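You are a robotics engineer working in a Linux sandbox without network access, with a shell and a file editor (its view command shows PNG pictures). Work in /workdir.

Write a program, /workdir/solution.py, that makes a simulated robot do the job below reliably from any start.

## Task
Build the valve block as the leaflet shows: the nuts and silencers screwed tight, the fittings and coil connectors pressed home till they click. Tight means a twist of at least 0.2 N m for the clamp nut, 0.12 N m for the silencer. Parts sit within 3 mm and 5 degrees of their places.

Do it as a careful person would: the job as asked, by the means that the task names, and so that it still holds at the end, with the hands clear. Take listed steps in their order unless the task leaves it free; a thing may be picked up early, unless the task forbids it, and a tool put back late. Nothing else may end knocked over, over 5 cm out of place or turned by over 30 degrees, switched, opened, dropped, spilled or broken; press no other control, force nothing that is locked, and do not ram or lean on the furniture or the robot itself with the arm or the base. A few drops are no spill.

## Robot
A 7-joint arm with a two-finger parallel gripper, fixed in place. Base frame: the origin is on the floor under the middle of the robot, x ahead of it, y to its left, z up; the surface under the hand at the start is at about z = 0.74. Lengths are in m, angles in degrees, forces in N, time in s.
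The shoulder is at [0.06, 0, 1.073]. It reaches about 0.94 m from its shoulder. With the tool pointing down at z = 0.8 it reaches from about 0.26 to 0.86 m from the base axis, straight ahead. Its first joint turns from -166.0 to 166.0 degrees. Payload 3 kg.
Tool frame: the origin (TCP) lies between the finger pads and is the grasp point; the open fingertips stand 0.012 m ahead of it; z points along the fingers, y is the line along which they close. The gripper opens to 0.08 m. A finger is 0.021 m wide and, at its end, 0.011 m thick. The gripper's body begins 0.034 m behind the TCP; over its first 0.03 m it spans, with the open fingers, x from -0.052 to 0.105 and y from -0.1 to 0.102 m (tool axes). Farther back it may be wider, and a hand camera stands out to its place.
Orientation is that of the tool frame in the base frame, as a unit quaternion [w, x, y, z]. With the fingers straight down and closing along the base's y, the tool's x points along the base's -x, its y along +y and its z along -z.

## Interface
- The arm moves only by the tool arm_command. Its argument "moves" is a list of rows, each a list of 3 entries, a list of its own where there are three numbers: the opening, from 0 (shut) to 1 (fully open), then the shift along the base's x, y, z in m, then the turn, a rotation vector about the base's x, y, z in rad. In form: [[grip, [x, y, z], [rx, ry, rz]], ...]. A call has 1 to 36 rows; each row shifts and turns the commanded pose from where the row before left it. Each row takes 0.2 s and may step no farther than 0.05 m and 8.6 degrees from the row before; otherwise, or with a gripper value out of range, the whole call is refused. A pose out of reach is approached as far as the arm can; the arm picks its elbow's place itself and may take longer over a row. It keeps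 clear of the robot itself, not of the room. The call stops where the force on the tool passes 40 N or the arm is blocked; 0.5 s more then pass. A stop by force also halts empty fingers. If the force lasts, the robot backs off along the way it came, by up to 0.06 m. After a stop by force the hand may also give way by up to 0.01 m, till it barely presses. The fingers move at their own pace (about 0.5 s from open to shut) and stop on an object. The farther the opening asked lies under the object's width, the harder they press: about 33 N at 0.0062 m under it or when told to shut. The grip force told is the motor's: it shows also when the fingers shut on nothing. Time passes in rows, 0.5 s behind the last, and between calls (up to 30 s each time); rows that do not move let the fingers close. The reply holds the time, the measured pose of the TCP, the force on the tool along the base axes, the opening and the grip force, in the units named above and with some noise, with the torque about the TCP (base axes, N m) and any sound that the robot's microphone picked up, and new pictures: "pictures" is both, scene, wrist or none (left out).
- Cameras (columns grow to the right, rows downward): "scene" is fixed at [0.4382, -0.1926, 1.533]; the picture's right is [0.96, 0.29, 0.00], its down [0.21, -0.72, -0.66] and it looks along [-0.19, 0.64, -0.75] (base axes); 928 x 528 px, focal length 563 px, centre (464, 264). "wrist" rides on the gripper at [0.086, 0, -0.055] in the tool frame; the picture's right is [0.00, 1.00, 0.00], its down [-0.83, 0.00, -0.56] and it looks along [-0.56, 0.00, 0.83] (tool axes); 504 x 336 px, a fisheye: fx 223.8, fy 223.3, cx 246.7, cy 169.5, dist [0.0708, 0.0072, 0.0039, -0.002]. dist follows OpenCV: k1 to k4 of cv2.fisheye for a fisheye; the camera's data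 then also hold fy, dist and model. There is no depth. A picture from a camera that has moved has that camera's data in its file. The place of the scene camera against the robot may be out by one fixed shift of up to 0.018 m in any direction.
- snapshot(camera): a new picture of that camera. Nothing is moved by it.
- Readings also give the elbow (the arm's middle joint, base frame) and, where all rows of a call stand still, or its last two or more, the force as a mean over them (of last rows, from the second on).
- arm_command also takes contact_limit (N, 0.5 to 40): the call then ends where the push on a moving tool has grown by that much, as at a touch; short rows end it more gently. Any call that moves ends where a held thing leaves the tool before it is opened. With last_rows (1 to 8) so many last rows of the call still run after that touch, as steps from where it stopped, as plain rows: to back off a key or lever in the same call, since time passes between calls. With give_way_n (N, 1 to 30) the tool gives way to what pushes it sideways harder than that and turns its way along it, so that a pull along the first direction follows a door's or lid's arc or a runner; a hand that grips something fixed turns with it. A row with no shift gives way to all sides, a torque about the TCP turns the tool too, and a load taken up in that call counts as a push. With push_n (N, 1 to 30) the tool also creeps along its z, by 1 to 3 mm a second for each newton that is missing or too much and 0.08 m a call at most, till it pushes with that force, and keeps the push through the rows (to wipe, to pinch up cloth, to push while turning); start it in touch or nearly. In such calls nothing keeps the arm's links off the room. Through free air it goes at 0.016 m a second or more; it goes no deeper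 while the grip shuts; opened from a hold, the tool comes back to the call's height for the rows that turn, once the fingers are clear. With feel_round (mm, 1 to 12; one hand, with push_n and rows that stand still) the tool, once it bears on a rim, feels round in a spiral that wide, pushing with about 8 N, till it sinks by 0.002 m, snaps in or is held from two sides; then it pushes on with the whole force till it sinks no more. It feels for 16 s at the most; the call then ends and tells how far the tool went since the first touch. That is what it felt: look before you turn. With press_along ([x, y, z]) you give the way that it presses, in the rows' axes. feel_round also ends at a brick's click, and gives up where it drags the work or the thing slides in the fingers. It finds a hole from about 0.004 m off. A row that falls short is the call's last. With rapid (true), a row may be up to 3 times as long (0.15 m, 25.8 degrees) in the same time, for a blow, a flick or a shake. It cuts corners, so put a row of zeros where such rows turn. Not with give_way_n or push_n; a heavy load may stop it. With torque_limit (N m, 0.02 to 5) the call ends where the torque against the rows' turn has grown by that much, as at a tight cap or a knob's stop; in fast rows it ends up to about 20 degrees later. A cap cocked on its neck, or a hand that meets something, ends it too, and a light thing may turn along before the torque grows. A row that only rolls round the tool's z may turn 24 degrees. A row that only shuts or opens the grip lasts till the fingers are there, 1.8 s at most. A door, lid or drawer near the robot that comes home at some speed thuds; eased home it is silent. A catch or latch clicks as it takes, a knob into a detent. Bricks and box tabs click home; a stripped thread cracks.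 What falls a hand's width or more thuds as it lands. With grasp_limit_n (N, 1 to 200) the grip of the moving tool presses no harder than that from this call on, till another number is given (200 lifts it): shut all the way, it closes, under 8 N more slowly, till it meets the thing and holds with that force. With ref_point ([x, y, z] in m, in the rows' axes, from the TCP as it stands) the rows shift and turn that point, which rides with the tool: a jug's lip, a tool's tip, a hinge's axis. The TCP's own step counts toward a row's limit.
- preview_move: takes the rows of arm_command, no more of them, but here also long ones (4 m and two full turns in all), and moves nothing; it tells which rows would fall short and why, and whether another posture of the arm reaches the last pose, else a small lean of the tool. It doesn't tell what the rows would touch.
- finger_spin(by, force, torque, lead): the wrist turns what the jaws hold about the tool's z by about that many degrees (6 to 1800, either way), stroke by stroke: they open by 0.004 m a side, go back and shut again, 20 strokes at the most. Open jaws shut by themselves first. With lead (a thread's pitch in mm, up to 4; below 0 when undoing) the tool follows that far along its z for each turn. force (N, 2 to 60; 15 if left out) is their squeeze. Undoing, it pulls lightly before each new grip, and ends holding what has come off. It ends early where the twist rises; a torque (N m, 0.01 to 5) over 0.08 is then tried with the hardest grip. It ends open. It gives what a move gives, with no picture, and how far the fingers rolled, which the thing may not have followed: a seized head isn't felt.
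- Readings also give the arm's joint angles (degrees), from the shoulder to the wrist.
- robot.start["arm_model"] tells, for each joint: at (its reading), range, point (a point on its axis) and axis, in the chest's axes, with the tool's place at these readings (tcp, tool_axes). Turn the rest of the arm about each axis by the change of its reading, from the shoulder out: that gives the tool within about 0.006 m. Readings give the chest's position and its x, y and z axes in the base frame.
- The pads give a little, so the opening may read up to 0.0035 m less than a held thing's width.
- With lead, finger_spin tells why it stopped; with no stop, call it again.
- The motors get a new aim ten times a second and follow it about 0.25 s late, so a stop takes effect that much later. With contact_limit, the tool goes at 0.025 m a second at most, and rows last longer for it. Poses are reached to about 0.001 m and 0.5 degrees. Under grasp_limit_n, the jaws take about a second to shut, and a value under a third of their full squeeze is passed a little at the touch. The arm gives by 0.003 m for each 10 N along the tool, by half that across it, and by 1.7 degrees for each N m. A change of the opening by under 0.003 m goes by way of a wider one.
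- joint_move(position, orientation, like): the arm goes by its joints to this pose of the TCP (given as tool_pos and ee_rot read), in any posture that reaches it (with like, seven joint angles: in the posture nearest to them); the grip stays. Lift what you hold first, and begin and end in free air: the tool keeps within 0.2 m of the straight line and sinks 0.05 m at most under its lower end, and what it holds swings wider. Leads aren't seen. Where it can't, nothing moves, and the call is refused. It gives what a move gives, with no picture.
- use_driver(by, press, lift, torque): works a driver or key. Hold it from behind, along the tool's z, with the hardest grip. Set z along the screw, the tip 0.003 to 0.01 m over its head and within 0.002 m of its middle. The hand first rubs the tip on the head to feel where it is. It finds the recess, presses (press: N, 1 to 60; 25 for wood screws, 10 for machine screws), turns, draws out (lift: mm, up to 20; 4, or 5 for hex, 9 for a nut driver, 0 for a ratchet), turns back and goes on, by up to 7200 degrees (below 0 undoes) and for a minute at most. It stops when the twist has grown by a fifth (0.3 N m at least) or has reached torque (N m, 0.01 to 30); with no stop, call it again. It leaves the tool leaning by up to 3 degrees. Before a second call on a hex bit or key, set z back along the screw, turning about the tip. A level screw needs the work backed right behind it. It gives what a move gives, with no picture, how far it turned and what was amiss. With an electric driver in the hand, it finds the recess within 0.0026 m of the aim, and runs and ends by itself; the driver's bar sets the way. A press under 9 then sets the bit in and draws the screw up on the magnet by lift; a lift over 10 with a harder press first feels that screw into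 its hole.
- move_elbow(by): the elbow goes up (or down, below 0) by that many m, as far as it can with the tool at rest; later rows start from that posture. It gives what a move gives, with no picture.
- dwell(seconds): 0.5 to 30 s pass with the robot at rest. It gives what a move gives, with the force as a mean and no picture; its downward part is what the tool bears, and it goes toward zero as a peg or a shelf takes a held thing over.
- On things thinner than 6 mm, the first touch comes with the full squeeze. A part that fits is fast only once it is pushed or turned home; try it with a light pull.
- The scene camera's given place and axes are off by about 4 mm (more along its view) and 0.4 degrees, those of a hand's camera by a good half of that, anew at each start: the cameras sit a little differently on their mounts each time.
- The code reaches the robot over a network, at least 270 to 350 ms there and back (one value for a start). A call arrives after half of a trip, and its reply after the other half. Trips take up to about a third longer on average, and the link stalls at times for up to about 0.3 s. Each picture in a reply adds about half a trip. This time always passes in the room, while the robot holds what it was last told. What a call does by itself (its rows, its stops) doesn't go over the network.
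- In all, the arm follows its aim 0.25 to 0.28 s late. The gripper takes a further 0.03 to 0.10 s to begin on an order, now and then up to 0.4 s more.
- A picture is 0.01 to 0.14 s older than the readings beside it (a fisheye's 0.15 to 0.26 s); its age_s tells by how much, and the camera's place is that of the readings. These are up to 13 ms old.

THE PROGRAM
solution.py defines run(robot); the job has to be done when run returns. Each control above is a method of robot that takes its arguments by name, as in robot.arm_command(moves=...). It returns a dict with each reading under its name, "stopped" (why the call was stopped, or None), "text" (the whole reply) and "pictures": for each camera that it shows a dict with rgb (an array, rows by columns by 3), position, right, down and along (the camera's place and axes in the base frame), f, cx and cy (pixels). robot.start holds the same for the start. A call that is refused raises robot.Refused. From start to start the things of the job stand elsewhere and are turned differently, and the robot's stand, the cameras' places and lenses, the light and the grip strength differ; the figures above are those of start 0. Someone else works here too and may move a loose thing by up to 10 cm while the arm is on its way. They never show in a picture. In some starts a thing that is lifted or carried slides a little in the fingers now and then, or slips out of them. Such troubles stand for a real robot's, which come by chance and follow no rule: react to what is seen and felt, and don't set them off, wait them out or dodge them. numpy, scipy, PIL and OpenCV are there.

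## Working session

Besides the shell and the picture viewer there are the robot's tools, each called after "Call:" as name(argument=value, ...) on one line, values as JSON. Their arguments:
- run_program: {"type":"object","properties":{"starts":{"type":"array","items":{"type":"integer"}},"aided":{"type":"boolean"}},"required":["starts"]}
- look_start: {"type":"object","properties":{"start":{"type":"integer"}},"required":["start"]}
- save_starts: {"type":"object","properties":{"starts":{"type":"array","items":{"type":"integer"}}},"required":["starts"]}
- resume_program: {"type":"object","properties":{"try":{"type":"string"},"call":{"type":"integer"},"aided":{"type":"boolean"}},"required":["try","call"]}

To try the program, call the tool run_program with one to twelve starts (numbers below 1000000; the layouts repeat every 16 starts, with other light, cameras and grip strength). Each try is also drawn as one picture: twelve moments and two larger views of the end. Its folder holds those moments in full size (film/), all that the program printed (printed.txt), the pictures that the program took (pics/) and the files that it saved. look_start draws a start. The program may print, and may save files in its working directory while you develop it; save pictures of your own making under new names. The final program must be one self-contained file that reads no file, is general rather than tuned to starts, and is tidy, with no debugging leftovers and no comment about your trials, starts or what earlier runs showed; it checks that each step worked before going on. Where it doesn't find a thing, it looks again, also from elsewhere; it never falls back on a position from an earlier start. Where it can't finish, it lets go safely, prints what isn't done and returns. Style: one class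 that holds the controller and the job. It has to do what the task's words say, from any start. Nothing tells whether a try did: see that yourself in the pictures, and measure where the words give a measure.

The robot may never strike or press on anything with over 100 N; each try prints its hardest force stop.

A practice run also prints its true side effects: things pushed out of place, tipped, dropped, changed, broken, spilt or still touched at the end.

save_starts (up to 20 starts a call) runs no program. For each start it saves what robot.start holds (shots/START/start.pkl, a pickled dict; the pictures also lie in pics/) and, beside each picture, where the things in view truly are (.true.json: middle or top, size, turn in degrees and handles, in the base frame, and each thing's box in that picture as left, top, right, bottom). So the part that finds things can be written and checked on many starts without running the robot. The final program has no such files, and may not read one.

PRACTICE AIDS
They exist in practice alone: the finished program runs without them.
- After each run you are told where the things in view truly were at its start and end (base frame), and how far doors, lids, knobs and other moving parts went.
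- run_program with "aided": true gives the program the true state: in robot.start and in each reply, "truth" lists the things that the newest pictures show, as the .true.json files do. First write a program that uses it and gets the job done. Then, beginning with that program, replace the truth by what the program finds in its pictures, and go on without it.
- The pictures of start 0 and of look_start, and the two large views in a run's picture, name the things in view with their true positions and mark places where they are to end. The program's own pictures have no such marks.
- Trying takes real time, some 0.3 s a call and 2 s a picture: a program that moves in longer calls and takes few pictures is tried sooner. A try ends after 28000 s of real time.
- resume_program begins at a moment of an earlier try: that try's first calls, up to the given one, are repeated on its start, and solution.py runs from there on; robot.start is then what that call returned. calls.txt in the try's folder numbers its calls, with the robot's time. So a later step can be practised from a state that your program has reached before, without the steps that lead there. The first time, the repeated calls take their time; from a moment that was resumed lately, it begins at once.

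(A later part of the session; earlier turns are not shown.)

```bash
cd /workdir; ls runs/004_start0 runs/004_start0/pics | head -40; head -30 runs/004_start0/printed.txt | cut -c1-600; tail -22 runs/004_start0/calls.txt | cut -c1-250
```

```text
runs/004_start0:
calls.txt
film
film.png
pics
printed.txt
shots.pkl
solution.py

runs/004_start0/pics:
000_scene.json
000_scene.png
000_wrist.json
000_wrist.png
002_wrist.json
002_wrist.png
003_wrist.json
003_wrist.png
006_wrist.json
006_wrist.png
008_wrist.json
008_wrist.png
011_wrist.json
011_wrist.png
013_wrist.json
013_wrist.png
016_wrist.json
016_wrist.png
019_wrist.json
019_wrist.png
022_wrist.json
022_wrist.png
025_wrist.json
025_wrist.png
031_wrist.json
031_wrist.png
036_wrist.json
036_wrist.png
041_wrist.json
041_wrist.png
/workdir/runs/004_start0 2 ['Refused', 'start']
[{'name': 'solenoid valve', 'centre': [0.059, 0.563, 0.763], 'size': [0.022, 0.056, 0.047], 'yaw': -137.0, 'tilt': 0, 'foot_top_z': [0.74, 0.787]}, {'name': 'solenoid valve', 'centre': [0.289, 0.651, 0.763], 'size': [0.022, 0.056, 0.047], 'yaw': -25.0, 'tilt': 0, 'foot_top_z': [0.74, 0.787]}]
## arm_command {} real 1.0 | t: 2.4 | tool_pos: [0.2806, 0.3708, 0.9604] | ee_rot: [0.002, -0.383, 0.924, -0.002] | force: [0.6, -0.4, 0.4] | mean force: [0.52, -0.28, -0.05] | torque: [0.0, 0.01, 0.0] | width: 0.08 | grasp_force: 0.1 | joint angles: [73.7, -10.4, -14.6, 148.2, -4.5, 41.9, 17.6] | joints allow a turn about the tool's z of: [100.0, -260.0]
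err [ 0.00145786 -0.00034214  0.0004    ] [-0.12400385 -0.29937178  0.02822522]
## snapshot {'camera': 'wrist'} real 1.4 | taken
dict_keys(['stopped', 'text', 'taken', 'truth', 'pictures'])
## arm_command {} real 0.8 | t: 5.1 | tool_pos: [0.2998, 0.3936, 0.8808] | ee_rot: [-0.002, -0.383, 0.924, 0.002] | force: [0.6, 0.5, -0.4] | mean force: [0.23, 0.07, -0.48] | torque: [0.05, -0.02, 0.0] | width: 0.08 | grasp_force: 0.1 | joint angles: [73.5, 5.3, -14.5, 145.0, 3.4, 29.9, 11.1] | joints allow a turn about the tool's z of: [110.0, -220.0]
err [-0.00055534  0.00124466  0.0008    ] [0.12400385 0.29937178 0.02822522]
## arm_command {} real 0.9 | t: 7.5 | tool_pos: [0.236, 0.4554, 0.8595] | ee_rot: [-0.002, -0.383, 0.924, 0.002] | force: [-0.3, -0.2, -0.4] | mean force: [0.05, 0.21, 0.13] | torque: [0.04, -0.01, 0.03] | width: 0.08 | grasp_force: 0.1 | joint angles: [82.1, 12.2, -12.7, 139.8, 6.3, 28.4, 19.2] | joints allow a turn about the tool's z of: [130.0, -240.0]
err [-0.00071573 -0.00059495 -0.0005    ] [0.12400385 0.29937178 0.02822522]
## arm_command {} real 1.1 | t: 10.2 | tool_pos: [0.3641, 0.3294, 0.8588] | ee_rot: [0.002, -0.383, 0.924, -0.003] | force: [-0.5, -0.3, -0.7] | mean force: [0.69, -0.23, 0.08] | torque: [-0.02, 0.0, 0.02] | width: 0.08 | grasp_force: 0.1 | joint angles: [67.8, 7.4, -19.6, 147.5, 4.9, 25.5, -1.0] | joints allow a turn about the tool's z of: [160.0, -210.0]
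err [ 0.00010505  0.00068427 -0.0012    ] [-0.22984738 -0.34321319  0.02822518]
## arm_command {} real 0.8 | t: 12.6 | tool_pos: [0.2646, 0.3583, 0.8615] | ee_rot: [-0.001, -0.382, 0.924, 0.002] | force: [-0.8, -0.9, -0.9] | mean force: [-0.41, 0.23, 0.13] | torque: [0.01, -0.01, 0.02] | width: 0.08 | grasp_force: 0.2 | joint angles: [74.1, 2.0, -13.7, 154.2, 1.8, 23.8, 13.9] | joints allow a turn about the tool's z of: [100.0, -220.0]
err [-0.0004  0.0013  0.0015] [ 0.16791022  0.19360211 -0.07764846]
## arm_command {} real 1.3 | t: 16.2 | tool_pos: [0.2647, 0.3554, 0.8593] | ee_rot: [0.001, 0.218, 0.976, -0.003] | force: [0.2, 0.5, -0.8] | mean force: [-0.02, 0.11, 0.18] | torque: [0.0, -0.03, 0.0] | width: 0.08 | grasp_force: 0.0 | joint angles: [74.1, 2.2, -13.8, 154.3, 0.7, 23.8, 84.9] | joints allow a turn about the tool's z of: [30.0, -290.0]
err [-0.0003 -0.0016 -0.0007] [-0.36040893 -0.03746684 -0.18190062]
## arm_command {} real 2.1 | t: 21.5 | tool_pos: [0.2658, 0.3575, 0.8588] | ee_rot: [0.001, 0.844, -0.536, 0.0] | force: [-0.3, -0.4, -0.2] | mean force: [0.09, 0.14, -0.03] | torque: [0.02, -0.02, 0.01] | width: 0.08 | grasp_force: 0.0 | joint angles: [64.6, 2.5, -4.4, 154.1, 0.5, 23.6, -55.5] | joints allow a turn about the tool's z of: [170.0, -150.0]
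err [ 0.0008  0.0005 -0.0012] [-0.09666333  0.06158133  0.16310005]
## arm_command {} real 2.2 | t: 27.3 | tool_pos: [0.3346, 0.285, 0.8607] | ee_rot: [0.002, 0.382, 0.924, 0.002] | force: [0.6, -0.1, 0.2] | mean force: [0.04, 0.1, 0.1] | torque: [-0.03, 0.0, -0.01] | width: 0.08 | grasp_force: 0.2 | joint angles: [55.5, -0.1, -9.4, 157.3, -0.5, 22.5, 91.5] | joints allow a turn about the tool's z of: [20.0, -300.0]
err [-0.00111068 -0.00128932  0.0007    ] [ 0.1240513  -0.29948632  0.07764838]
## arm_command {} real 2.6 | t: 33.7 | tool_pos: [0.1947, 0.4272, 0.861] | ee_rot: [-0.003, 0.924, -0.383, 0.001] | force: [0.0, -0.2, 0.4] | mean force: [0.07, -0.07, 0.51] | torque: [-0.01, -0.02, -0.02] | width: 0.08 | grasp_force: 0.0 | joint angles: [65.6, 6.6, 6.7, 147.7, -2.0, 25.4, -61.0] | joints allow a turn about the tool's z of: [180.0, -150.0]
err [ 0.00041068 -0.00051068  0.001     ] [ 0.27368956 -0.2373697  -0.0282252 ]
time 26.748979330062866
## arm_command {} real 1.1 | t: 115.9 | tool_pos: [0.0606, 0.5641, 0.8543] | ee_rot: [-0.001, -0.644, 0.765, 0.001] | force: [-1.4, -0.3, -0.3] | torque: [0.01, -0.03, 0.01] | width: 0.08 | grasp_force: 0.0 | joint angles: [103.7, 22.6, -13.5, 124.3, 9.6, 34.0, 3.2] | joints allow a turn about the tool's z of: [140.0, -260.0] | stops so far: 1, the hardest at 40 N | stopped in row 3: the force on the tool passed its limit at 40 N (the readings are from after the stop); the commanded pose is now the measured one
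time 78.96140432357788
## arm_command {} real 1.2 | t: 121.1 | tool_pos: [0.4198, 0.3704, 0.9913] | ee_rot: [0.16, -0.376, 0.91, 0.065] | force: [-0.6, 0.5, 0.5] | mean force: [0.86, -0.24, 0.28] | torque: [-0.01, 0.0, 0.01] | width: 0.08 | grasp_force: 0.1 | joint angles: [84.4, -7.0, -39.6, 145.0, -12.1, 20.9, 9.8] | joints allow a turn about the tool's z of: [110.0, -250.0] | stops so far: 1, the hardest at 40 N
## arm_command {} real 1.0 | t: 124.0 | tool_pos: [0.278, 0.5133, 0.9895] | ee_rot: [0.16, -0.376, 0.91, 0.065] | force: [-0.4, -1.1, 0.3] | mean force: [-0.27, 0.58, 0.07] | torque: [-0.02, -0.01, 0.0] | width: 0.08 | grasp_force: 0.0 | joint angles: [90.6, 1.6, -23.3, 135.9, -16.6, 25.0, 36.5] | joints allow a turn about the tool's z of: [80.0, -240.0] | stops so far: 1, the hardest at 40 N
52 90.5 s snapshot
53 92.2 s arm_command
54 95.0 s arm_command
55 96.7 s arm_command
56 97.0 s snapshot
57 98.7 s arm_command
58 101.5 s arm_command
59 103.2 s arm_command
60 103.5 s snapshot
61 105.1 s arm_command
62 108.0 s arm_command
63 109.8 s arm_command
64 110.1 s snapshot
65 111.7 s arm_command
66 114.6 s arm_command
67 115.9 s arm_command
68 116.2 s snapshot
69 117.8 s arm_command
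70 121.1 s arm_command
71 121.5 s snapshot
72 124.0 s arm_command
73 124.4 s snapshot
```

View /workdir/runs/004_start0/film.png

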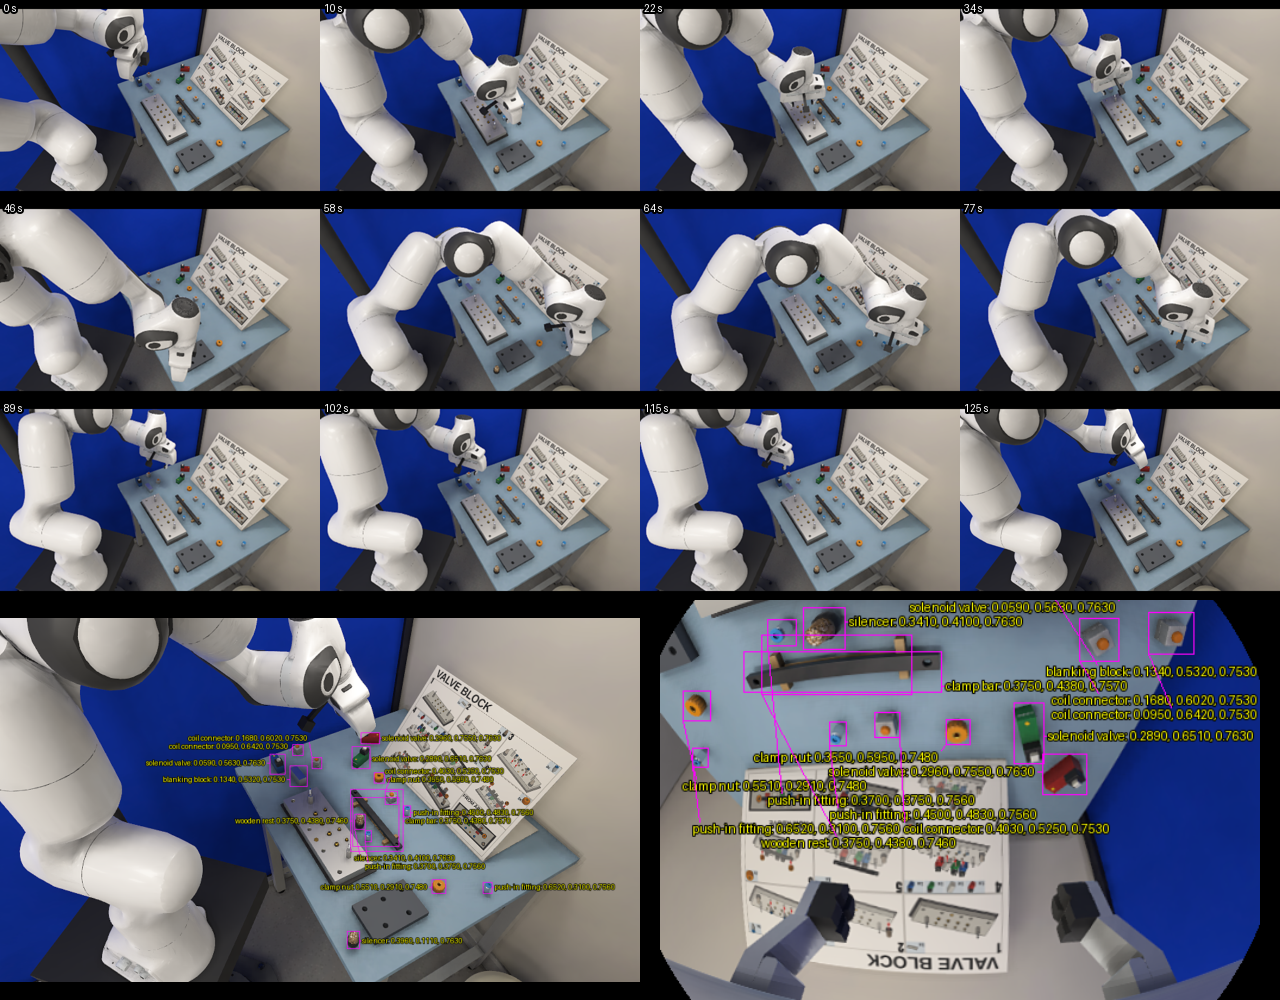

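```bash
cd /workdir; cat > dev/sheet.py <<'E'
import sys,pickle,cv2,numpy as np
S=pickle.load(open(sys.argv[1]+'/shots.pkl','rb'))
idx=eval(sys.argv[2]); sc=float(sys.argv[3]); cols=int(sys.argv[4])
crop=eval(sys.argv[5]) if len(sys.argv)>5 else None
ims=[]
for i in idx:
    im=S[i]['rgb'][:,:,::-1]
    if crop: im=im[crop[1]:crop[3],crop[0]:crop[2]]
    im=cv2.resize(im,None,fx=sc,fy=sc,interpolation=cv2.INTER_CUBIC)
    cv2.putText(im,f"{i} {S[i].get('tag')}",(5,18),0,0.6,(0,255,255),2); ims.append(im)
while len(ims)%cols: ims.append(ims[0]*0)
cv2.imwrite('pics/s.png',np.vstack([np.hstack(ims[k:k+cols]) for k in range(0,len(ims),cols)]))
E
python3 dev/sheet.py runs/004_start0 "[0,2,3,4]" 2 2
```

```text
(no output)
```

View /workdir/pics/s.png

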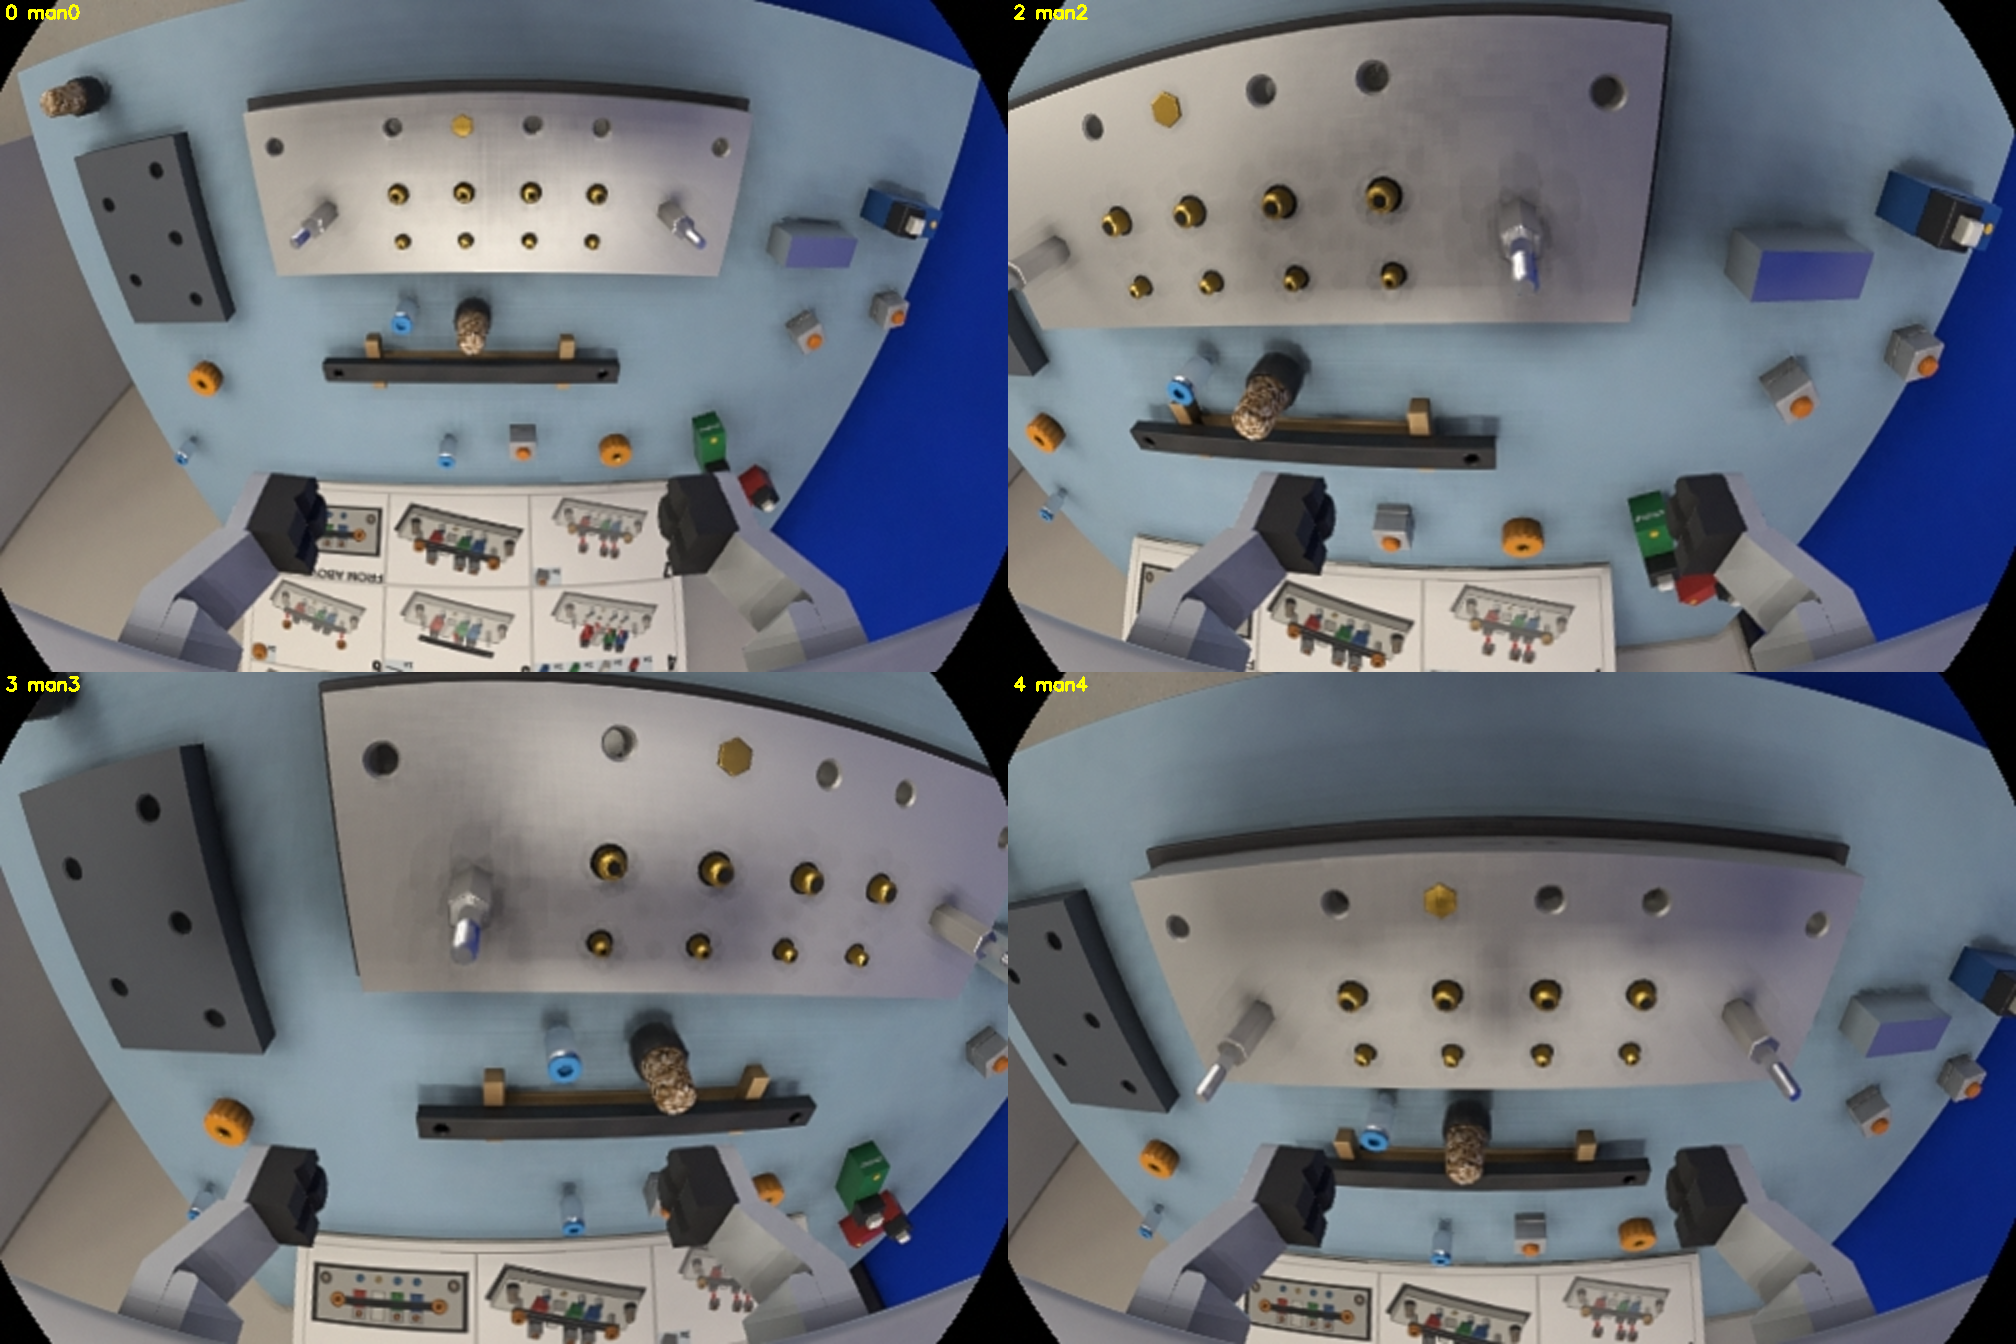

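```bash
cd /workdir; python3 dev/sheet.py runs/004_start0 "range(9,21)" 3.2 4 "(172,100,322,230)"; cp pics/s.png pics/s1.png;  python3 dev/sheet.py runs/004_start0 "[19,20,21,22]" 1.9 2
```

```text
(no output)
```

View /workdir/pics/s1.png

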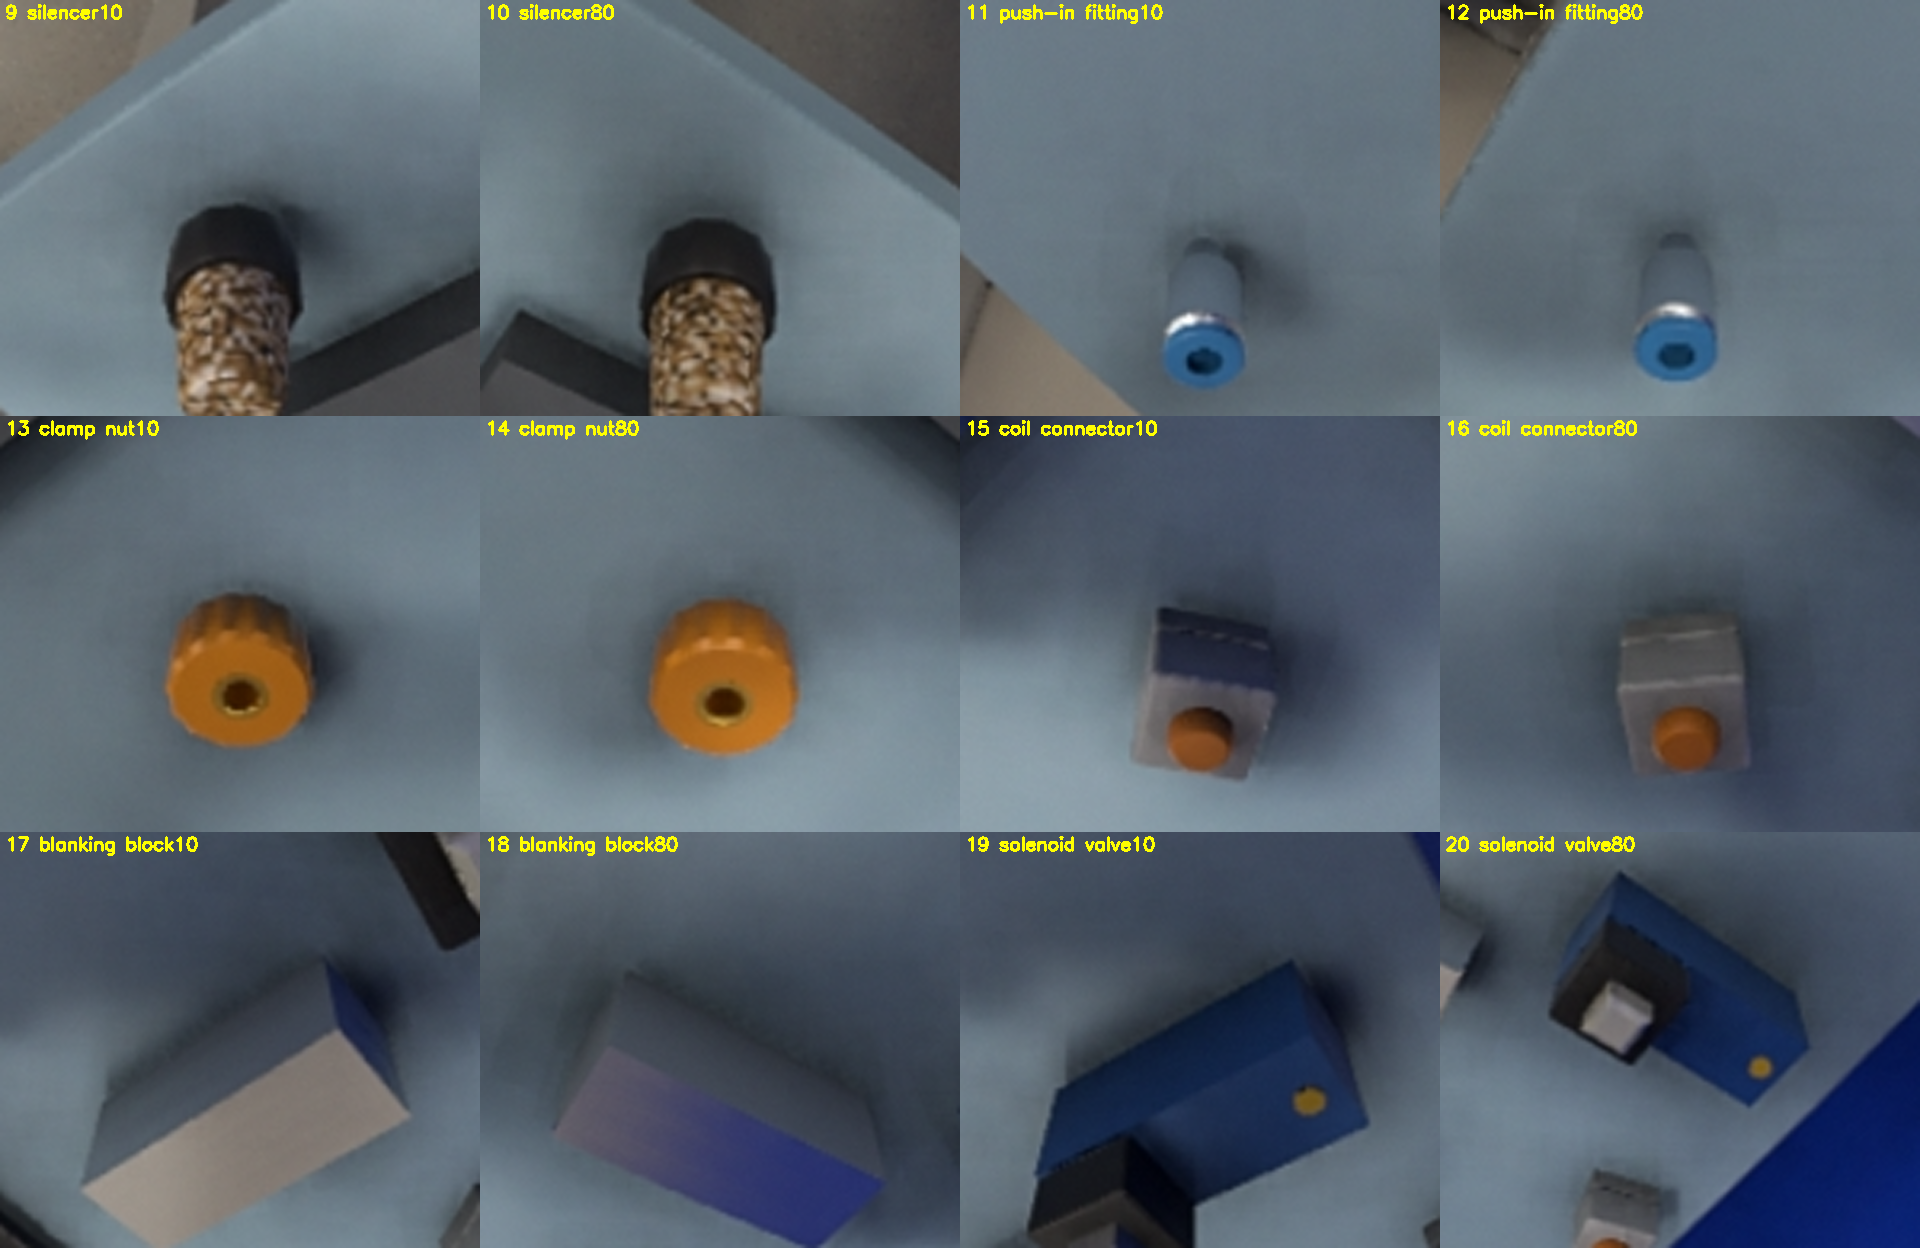

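View /workdir/pics/s.png

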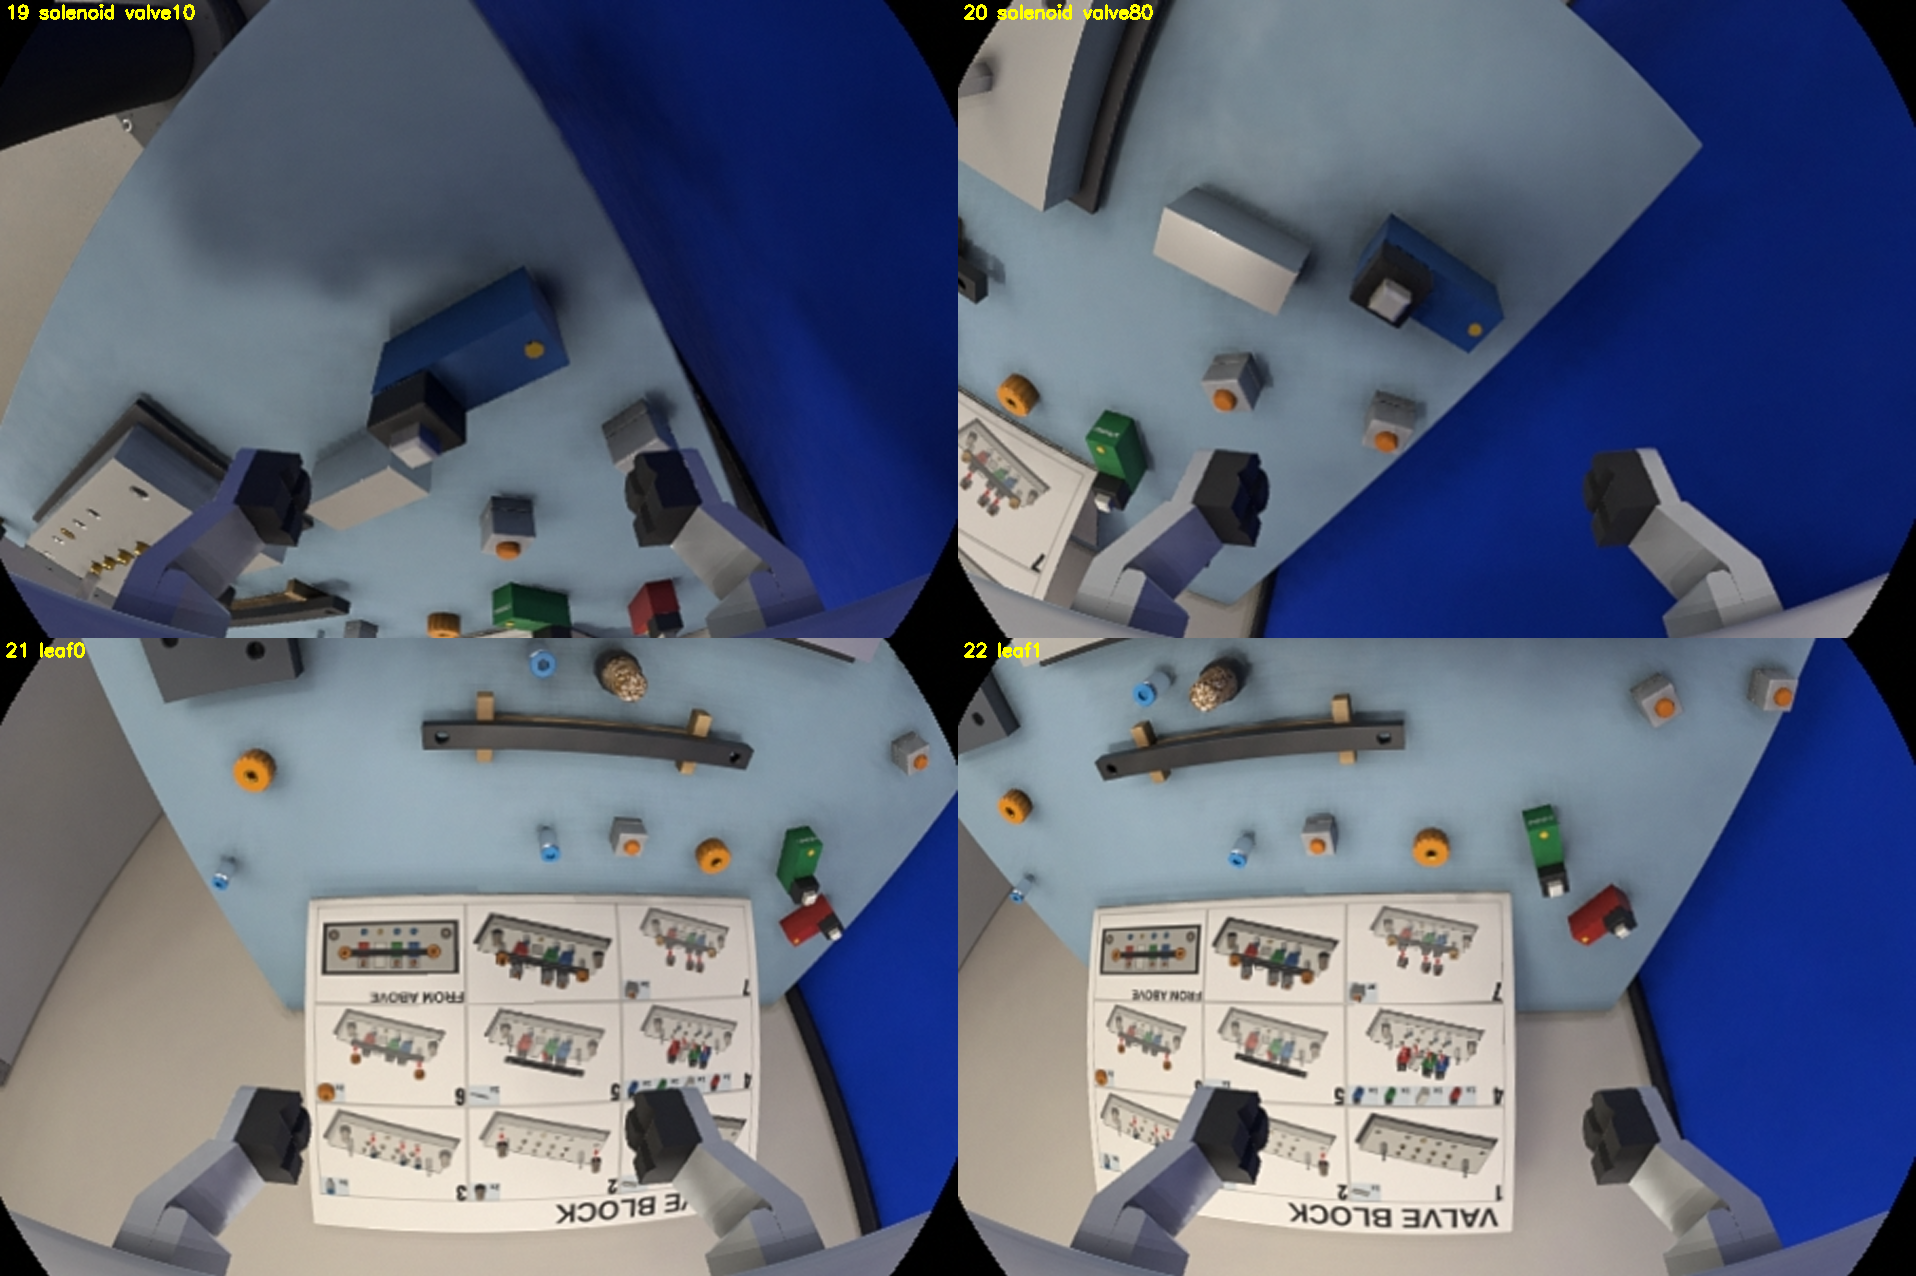

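```bash
cd /workdir; cat > dev/cam.py <<'E'
import numpy as np, cv2, pickle
from scipy.spatial.transform import Rotation as Rot
class Cam:
    def __init__(s,pic,dp=None,dw=None):
        s.img=pic['rgb']; s.pos=np.array(pic['position'],float)
        A=np.array([pic['right'],pic['down'],pic['along']],float); u,_,vt=np.linalg.svd(A); s.A=u@vt
        if dp is not None:
            s.pos=s.pos+s.A.T@dp; s.A=Rot.from_rotvec(dw).as_matrix()@s.A
        s.f=np.array([pic['f'],pic.get('fy',pic['f'])]); s.c=np.array([pic['cx'],pic['cy']]); s.k=pic.get('dist')
    def proj(s,P):
        q=(np.asarray(P,float)-s.pos)@s.A.T
        if s.k is None: return q[...,:2]/q[...,2:]*s.f+s.c
        r=np.hypot(q[...,0],q[...,1])+1e-12; th=np.arctan2(r,q[...,2]); t2=th*th; k=s.k
        d=th*(1+t2*(k[0]+t2*(k[1]+t2*(k[2]+t2*k[3]))))
        return q[...,:2]*(d/r)[...,None]*s.f+s.c
    def ray(s,uv):
        m=(np.asarray(uv,float)-s.c)/s.f
        if s.k is None: q=np.concatenate([m,np.ones(m.shape[:-1]+(1,))],-1)
        else:
            d=np.hypot(m[...,0],m[...,1])+1e-12; th=d.copy(); k=s.k
            for _ in range(8):
                t2=th*th; th=d/(1+t2*(k[0]+t2*(k[1]+t2*(k[2]+t2*k[3]))))
            q=np.concatenate([m*(np.sin(th)/d)[...,None],np.cos(th)[...,None]],-1)
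        q=q@s.A; return q/np.linalg.norm(q,axis=-1,keepdims=True)
    def onz(s,uv,z):
        d=s.ray(uv); return s.pos+d*((z-s.pos[2])/d[...,2])[...,None]
    def warp(s,O,ex,ey,xr,yr,res):
        xs=np.arange(xr[0],xr[1],res); ys=np.arange(yr[1],yr[0],-res)
        P=O+xs[None,:,None]*ex+ys[:,None,None]*ey; uv=s.proj(P).astype(np.float32)
        return cv2.remap(s.img,uv[...,0],uv[...,1],cv2.INTER_CUBIC)
def tri(cams,uvs):
    A=0;b=0
    for c,uv in zip(cams,uvs):
        d=c.ray(uv); M=np.eye(3)-np.outer(d,d); A=A+M; b=b+M@c.pos
    return np.linalg.solve(A,b)
def Rz(a): return Rot.from_euler('z',a,degrees=True).as_matrix()
E
cat > m.py <<'E'
import sys; sys.path.insert(0,'dev')
from cam import *
S=pickle.load(open('runs/004_start0/shots.pkl','rb')); C=[Cam(s) for s in S]
M=np.array([0.265,0.357,0.74]); A=Rz(-45)
def px(i,x,y):
    o={0:(0,0),2:(1008,0),3:(0,672),4:(1008,672)}[i]; return np.array([(x-o[0]+.5)/2-.5,(y-o[1]+.5)/2-.5])
pts={'portL':{0:(721,147),2:(1607,92),4:(1816,923)},'portR':{0:(275,147),3:(380,758),4:(1178,927)},
'f1':{0:(602,127),2:(1372,77),4:(1656,902),3:(904,793)},'f2':{0:(532,125),2:(1261,90),4:(1549,899),3:(828,774)},'plug':{0:(462,126),2:(1166,109),4:(1440,901),3:(734,756)},'f4':{0:(392,127),2:(1093,127),4:(1335,903),3:(617,742)},
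'cFL':{0:(752,111),4:(1863,877),2:(1668,24)},'cFR':{0:(244,113),4:(1131,881),3:(323,693)},'cBL':{0:(719,275),2:(1630,320)},'cBR':{0:(278,275),3:(363,991)},
'studL':{0:(700,243),2:(1527,283),4:(1793,1093)},'studR':{0:(296,242),3:(463,953),4:(1205,1090)},
'big1':{0:(598,196),2:(1382,198),4:(1644,998)},'small1':{0:(593,243),2:(1392,280),4:(1632,1059)},
'tabFL':{0:(980,72)},'tabFR':{0:(18,72)}}
for k,v in pts.items():
    if len(v)==1: P=C[0].onz(px(0,*v[0]),0.74); print(k,(A.T@(P-M)*1000).round(1)); continue
    P=tri([C[i] for i in v],[px(i,*q) for i,q in v.items()])
    print(k,(A.T@(P-M)*1000).round(1),[np.linalg.norm(C[i].proj(P)-px(i,*q)).round(1) for i,q in v.items()])
ims=[C[i].warp(M+[0,0,0.028],A[:,0],A[:,1],(-.16,.16),(-.065,.065),0.00033) for i in (0,1,2,3,5,6,7,8)]
cv2.imwrite('pics/s.png',np.vstack([np.hstack(ims[k:k+2]) for k in range(0,8,2)])[:,:,::-1])
E
python3 m.py
```

```text
portL [-121.4  -30.4   36.8] [np.float64(0.4), np.float64(0.6), np.float64(0.3)]
portR [122.9 -30.1  35.8] [np.float64(0.5), np.float64(1.0), np.float64(0.2)]
f1 [-53.3 -35.3  37.2] [np.float64(0.3), np.float64(0.4), np.float64(0.4), np.float64(0.3)]
f2 [-17.2 -35.2  37. ] [np.float64(0.1), np.float64(0.3), np.float64(0.4), np.float64(0.2)]
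plug [ 18.5 -35.   37.8] [np.float64(0.3), np.float64(0.0), np.float64(0.1), np.float64(0.6)]
f4 [ 54.9 -35.2  36.1] [np.float64(0.1), np.float64(0.2), np.float64(0.2), np.float64(0.3)]
cFL [-137.4  -51.5   36.7] [np.float64(0.7), np.float64(0.9), np.float64(0.7)]
cFR [138.1 -50.8  36.3] [np.float64(0.5), np.float64(0.2), np.float64(0.7)]
cBL [-136.7   46.4   40.2] [np.float64(0.1), np.float64(0.2)]
cBR [139.1  50.2  34.3] [np.float64(0.2), np.float64(0.3)]
studL [-95.5   8.4  86.1] [np.float64(0.1), np.float64(0.3), np.float64(0.2)]
studR [97.1  9.6 82.9] [np.float64(0.2), np.float64(1.5), np.float64(0.8)]
big1 [-53.7   0.8  41.3] [np.float64(0.0), np.float64(0.2), np.float64(0.2)]
small1 [-53.6  28.5  42.6] [np.float64(0.6), np.float64(0.6), np.float64(0.4)]
tabFL [-356.1 -117.5    0. ]
tabFR [ 352.9 -115.7    0. ]
```

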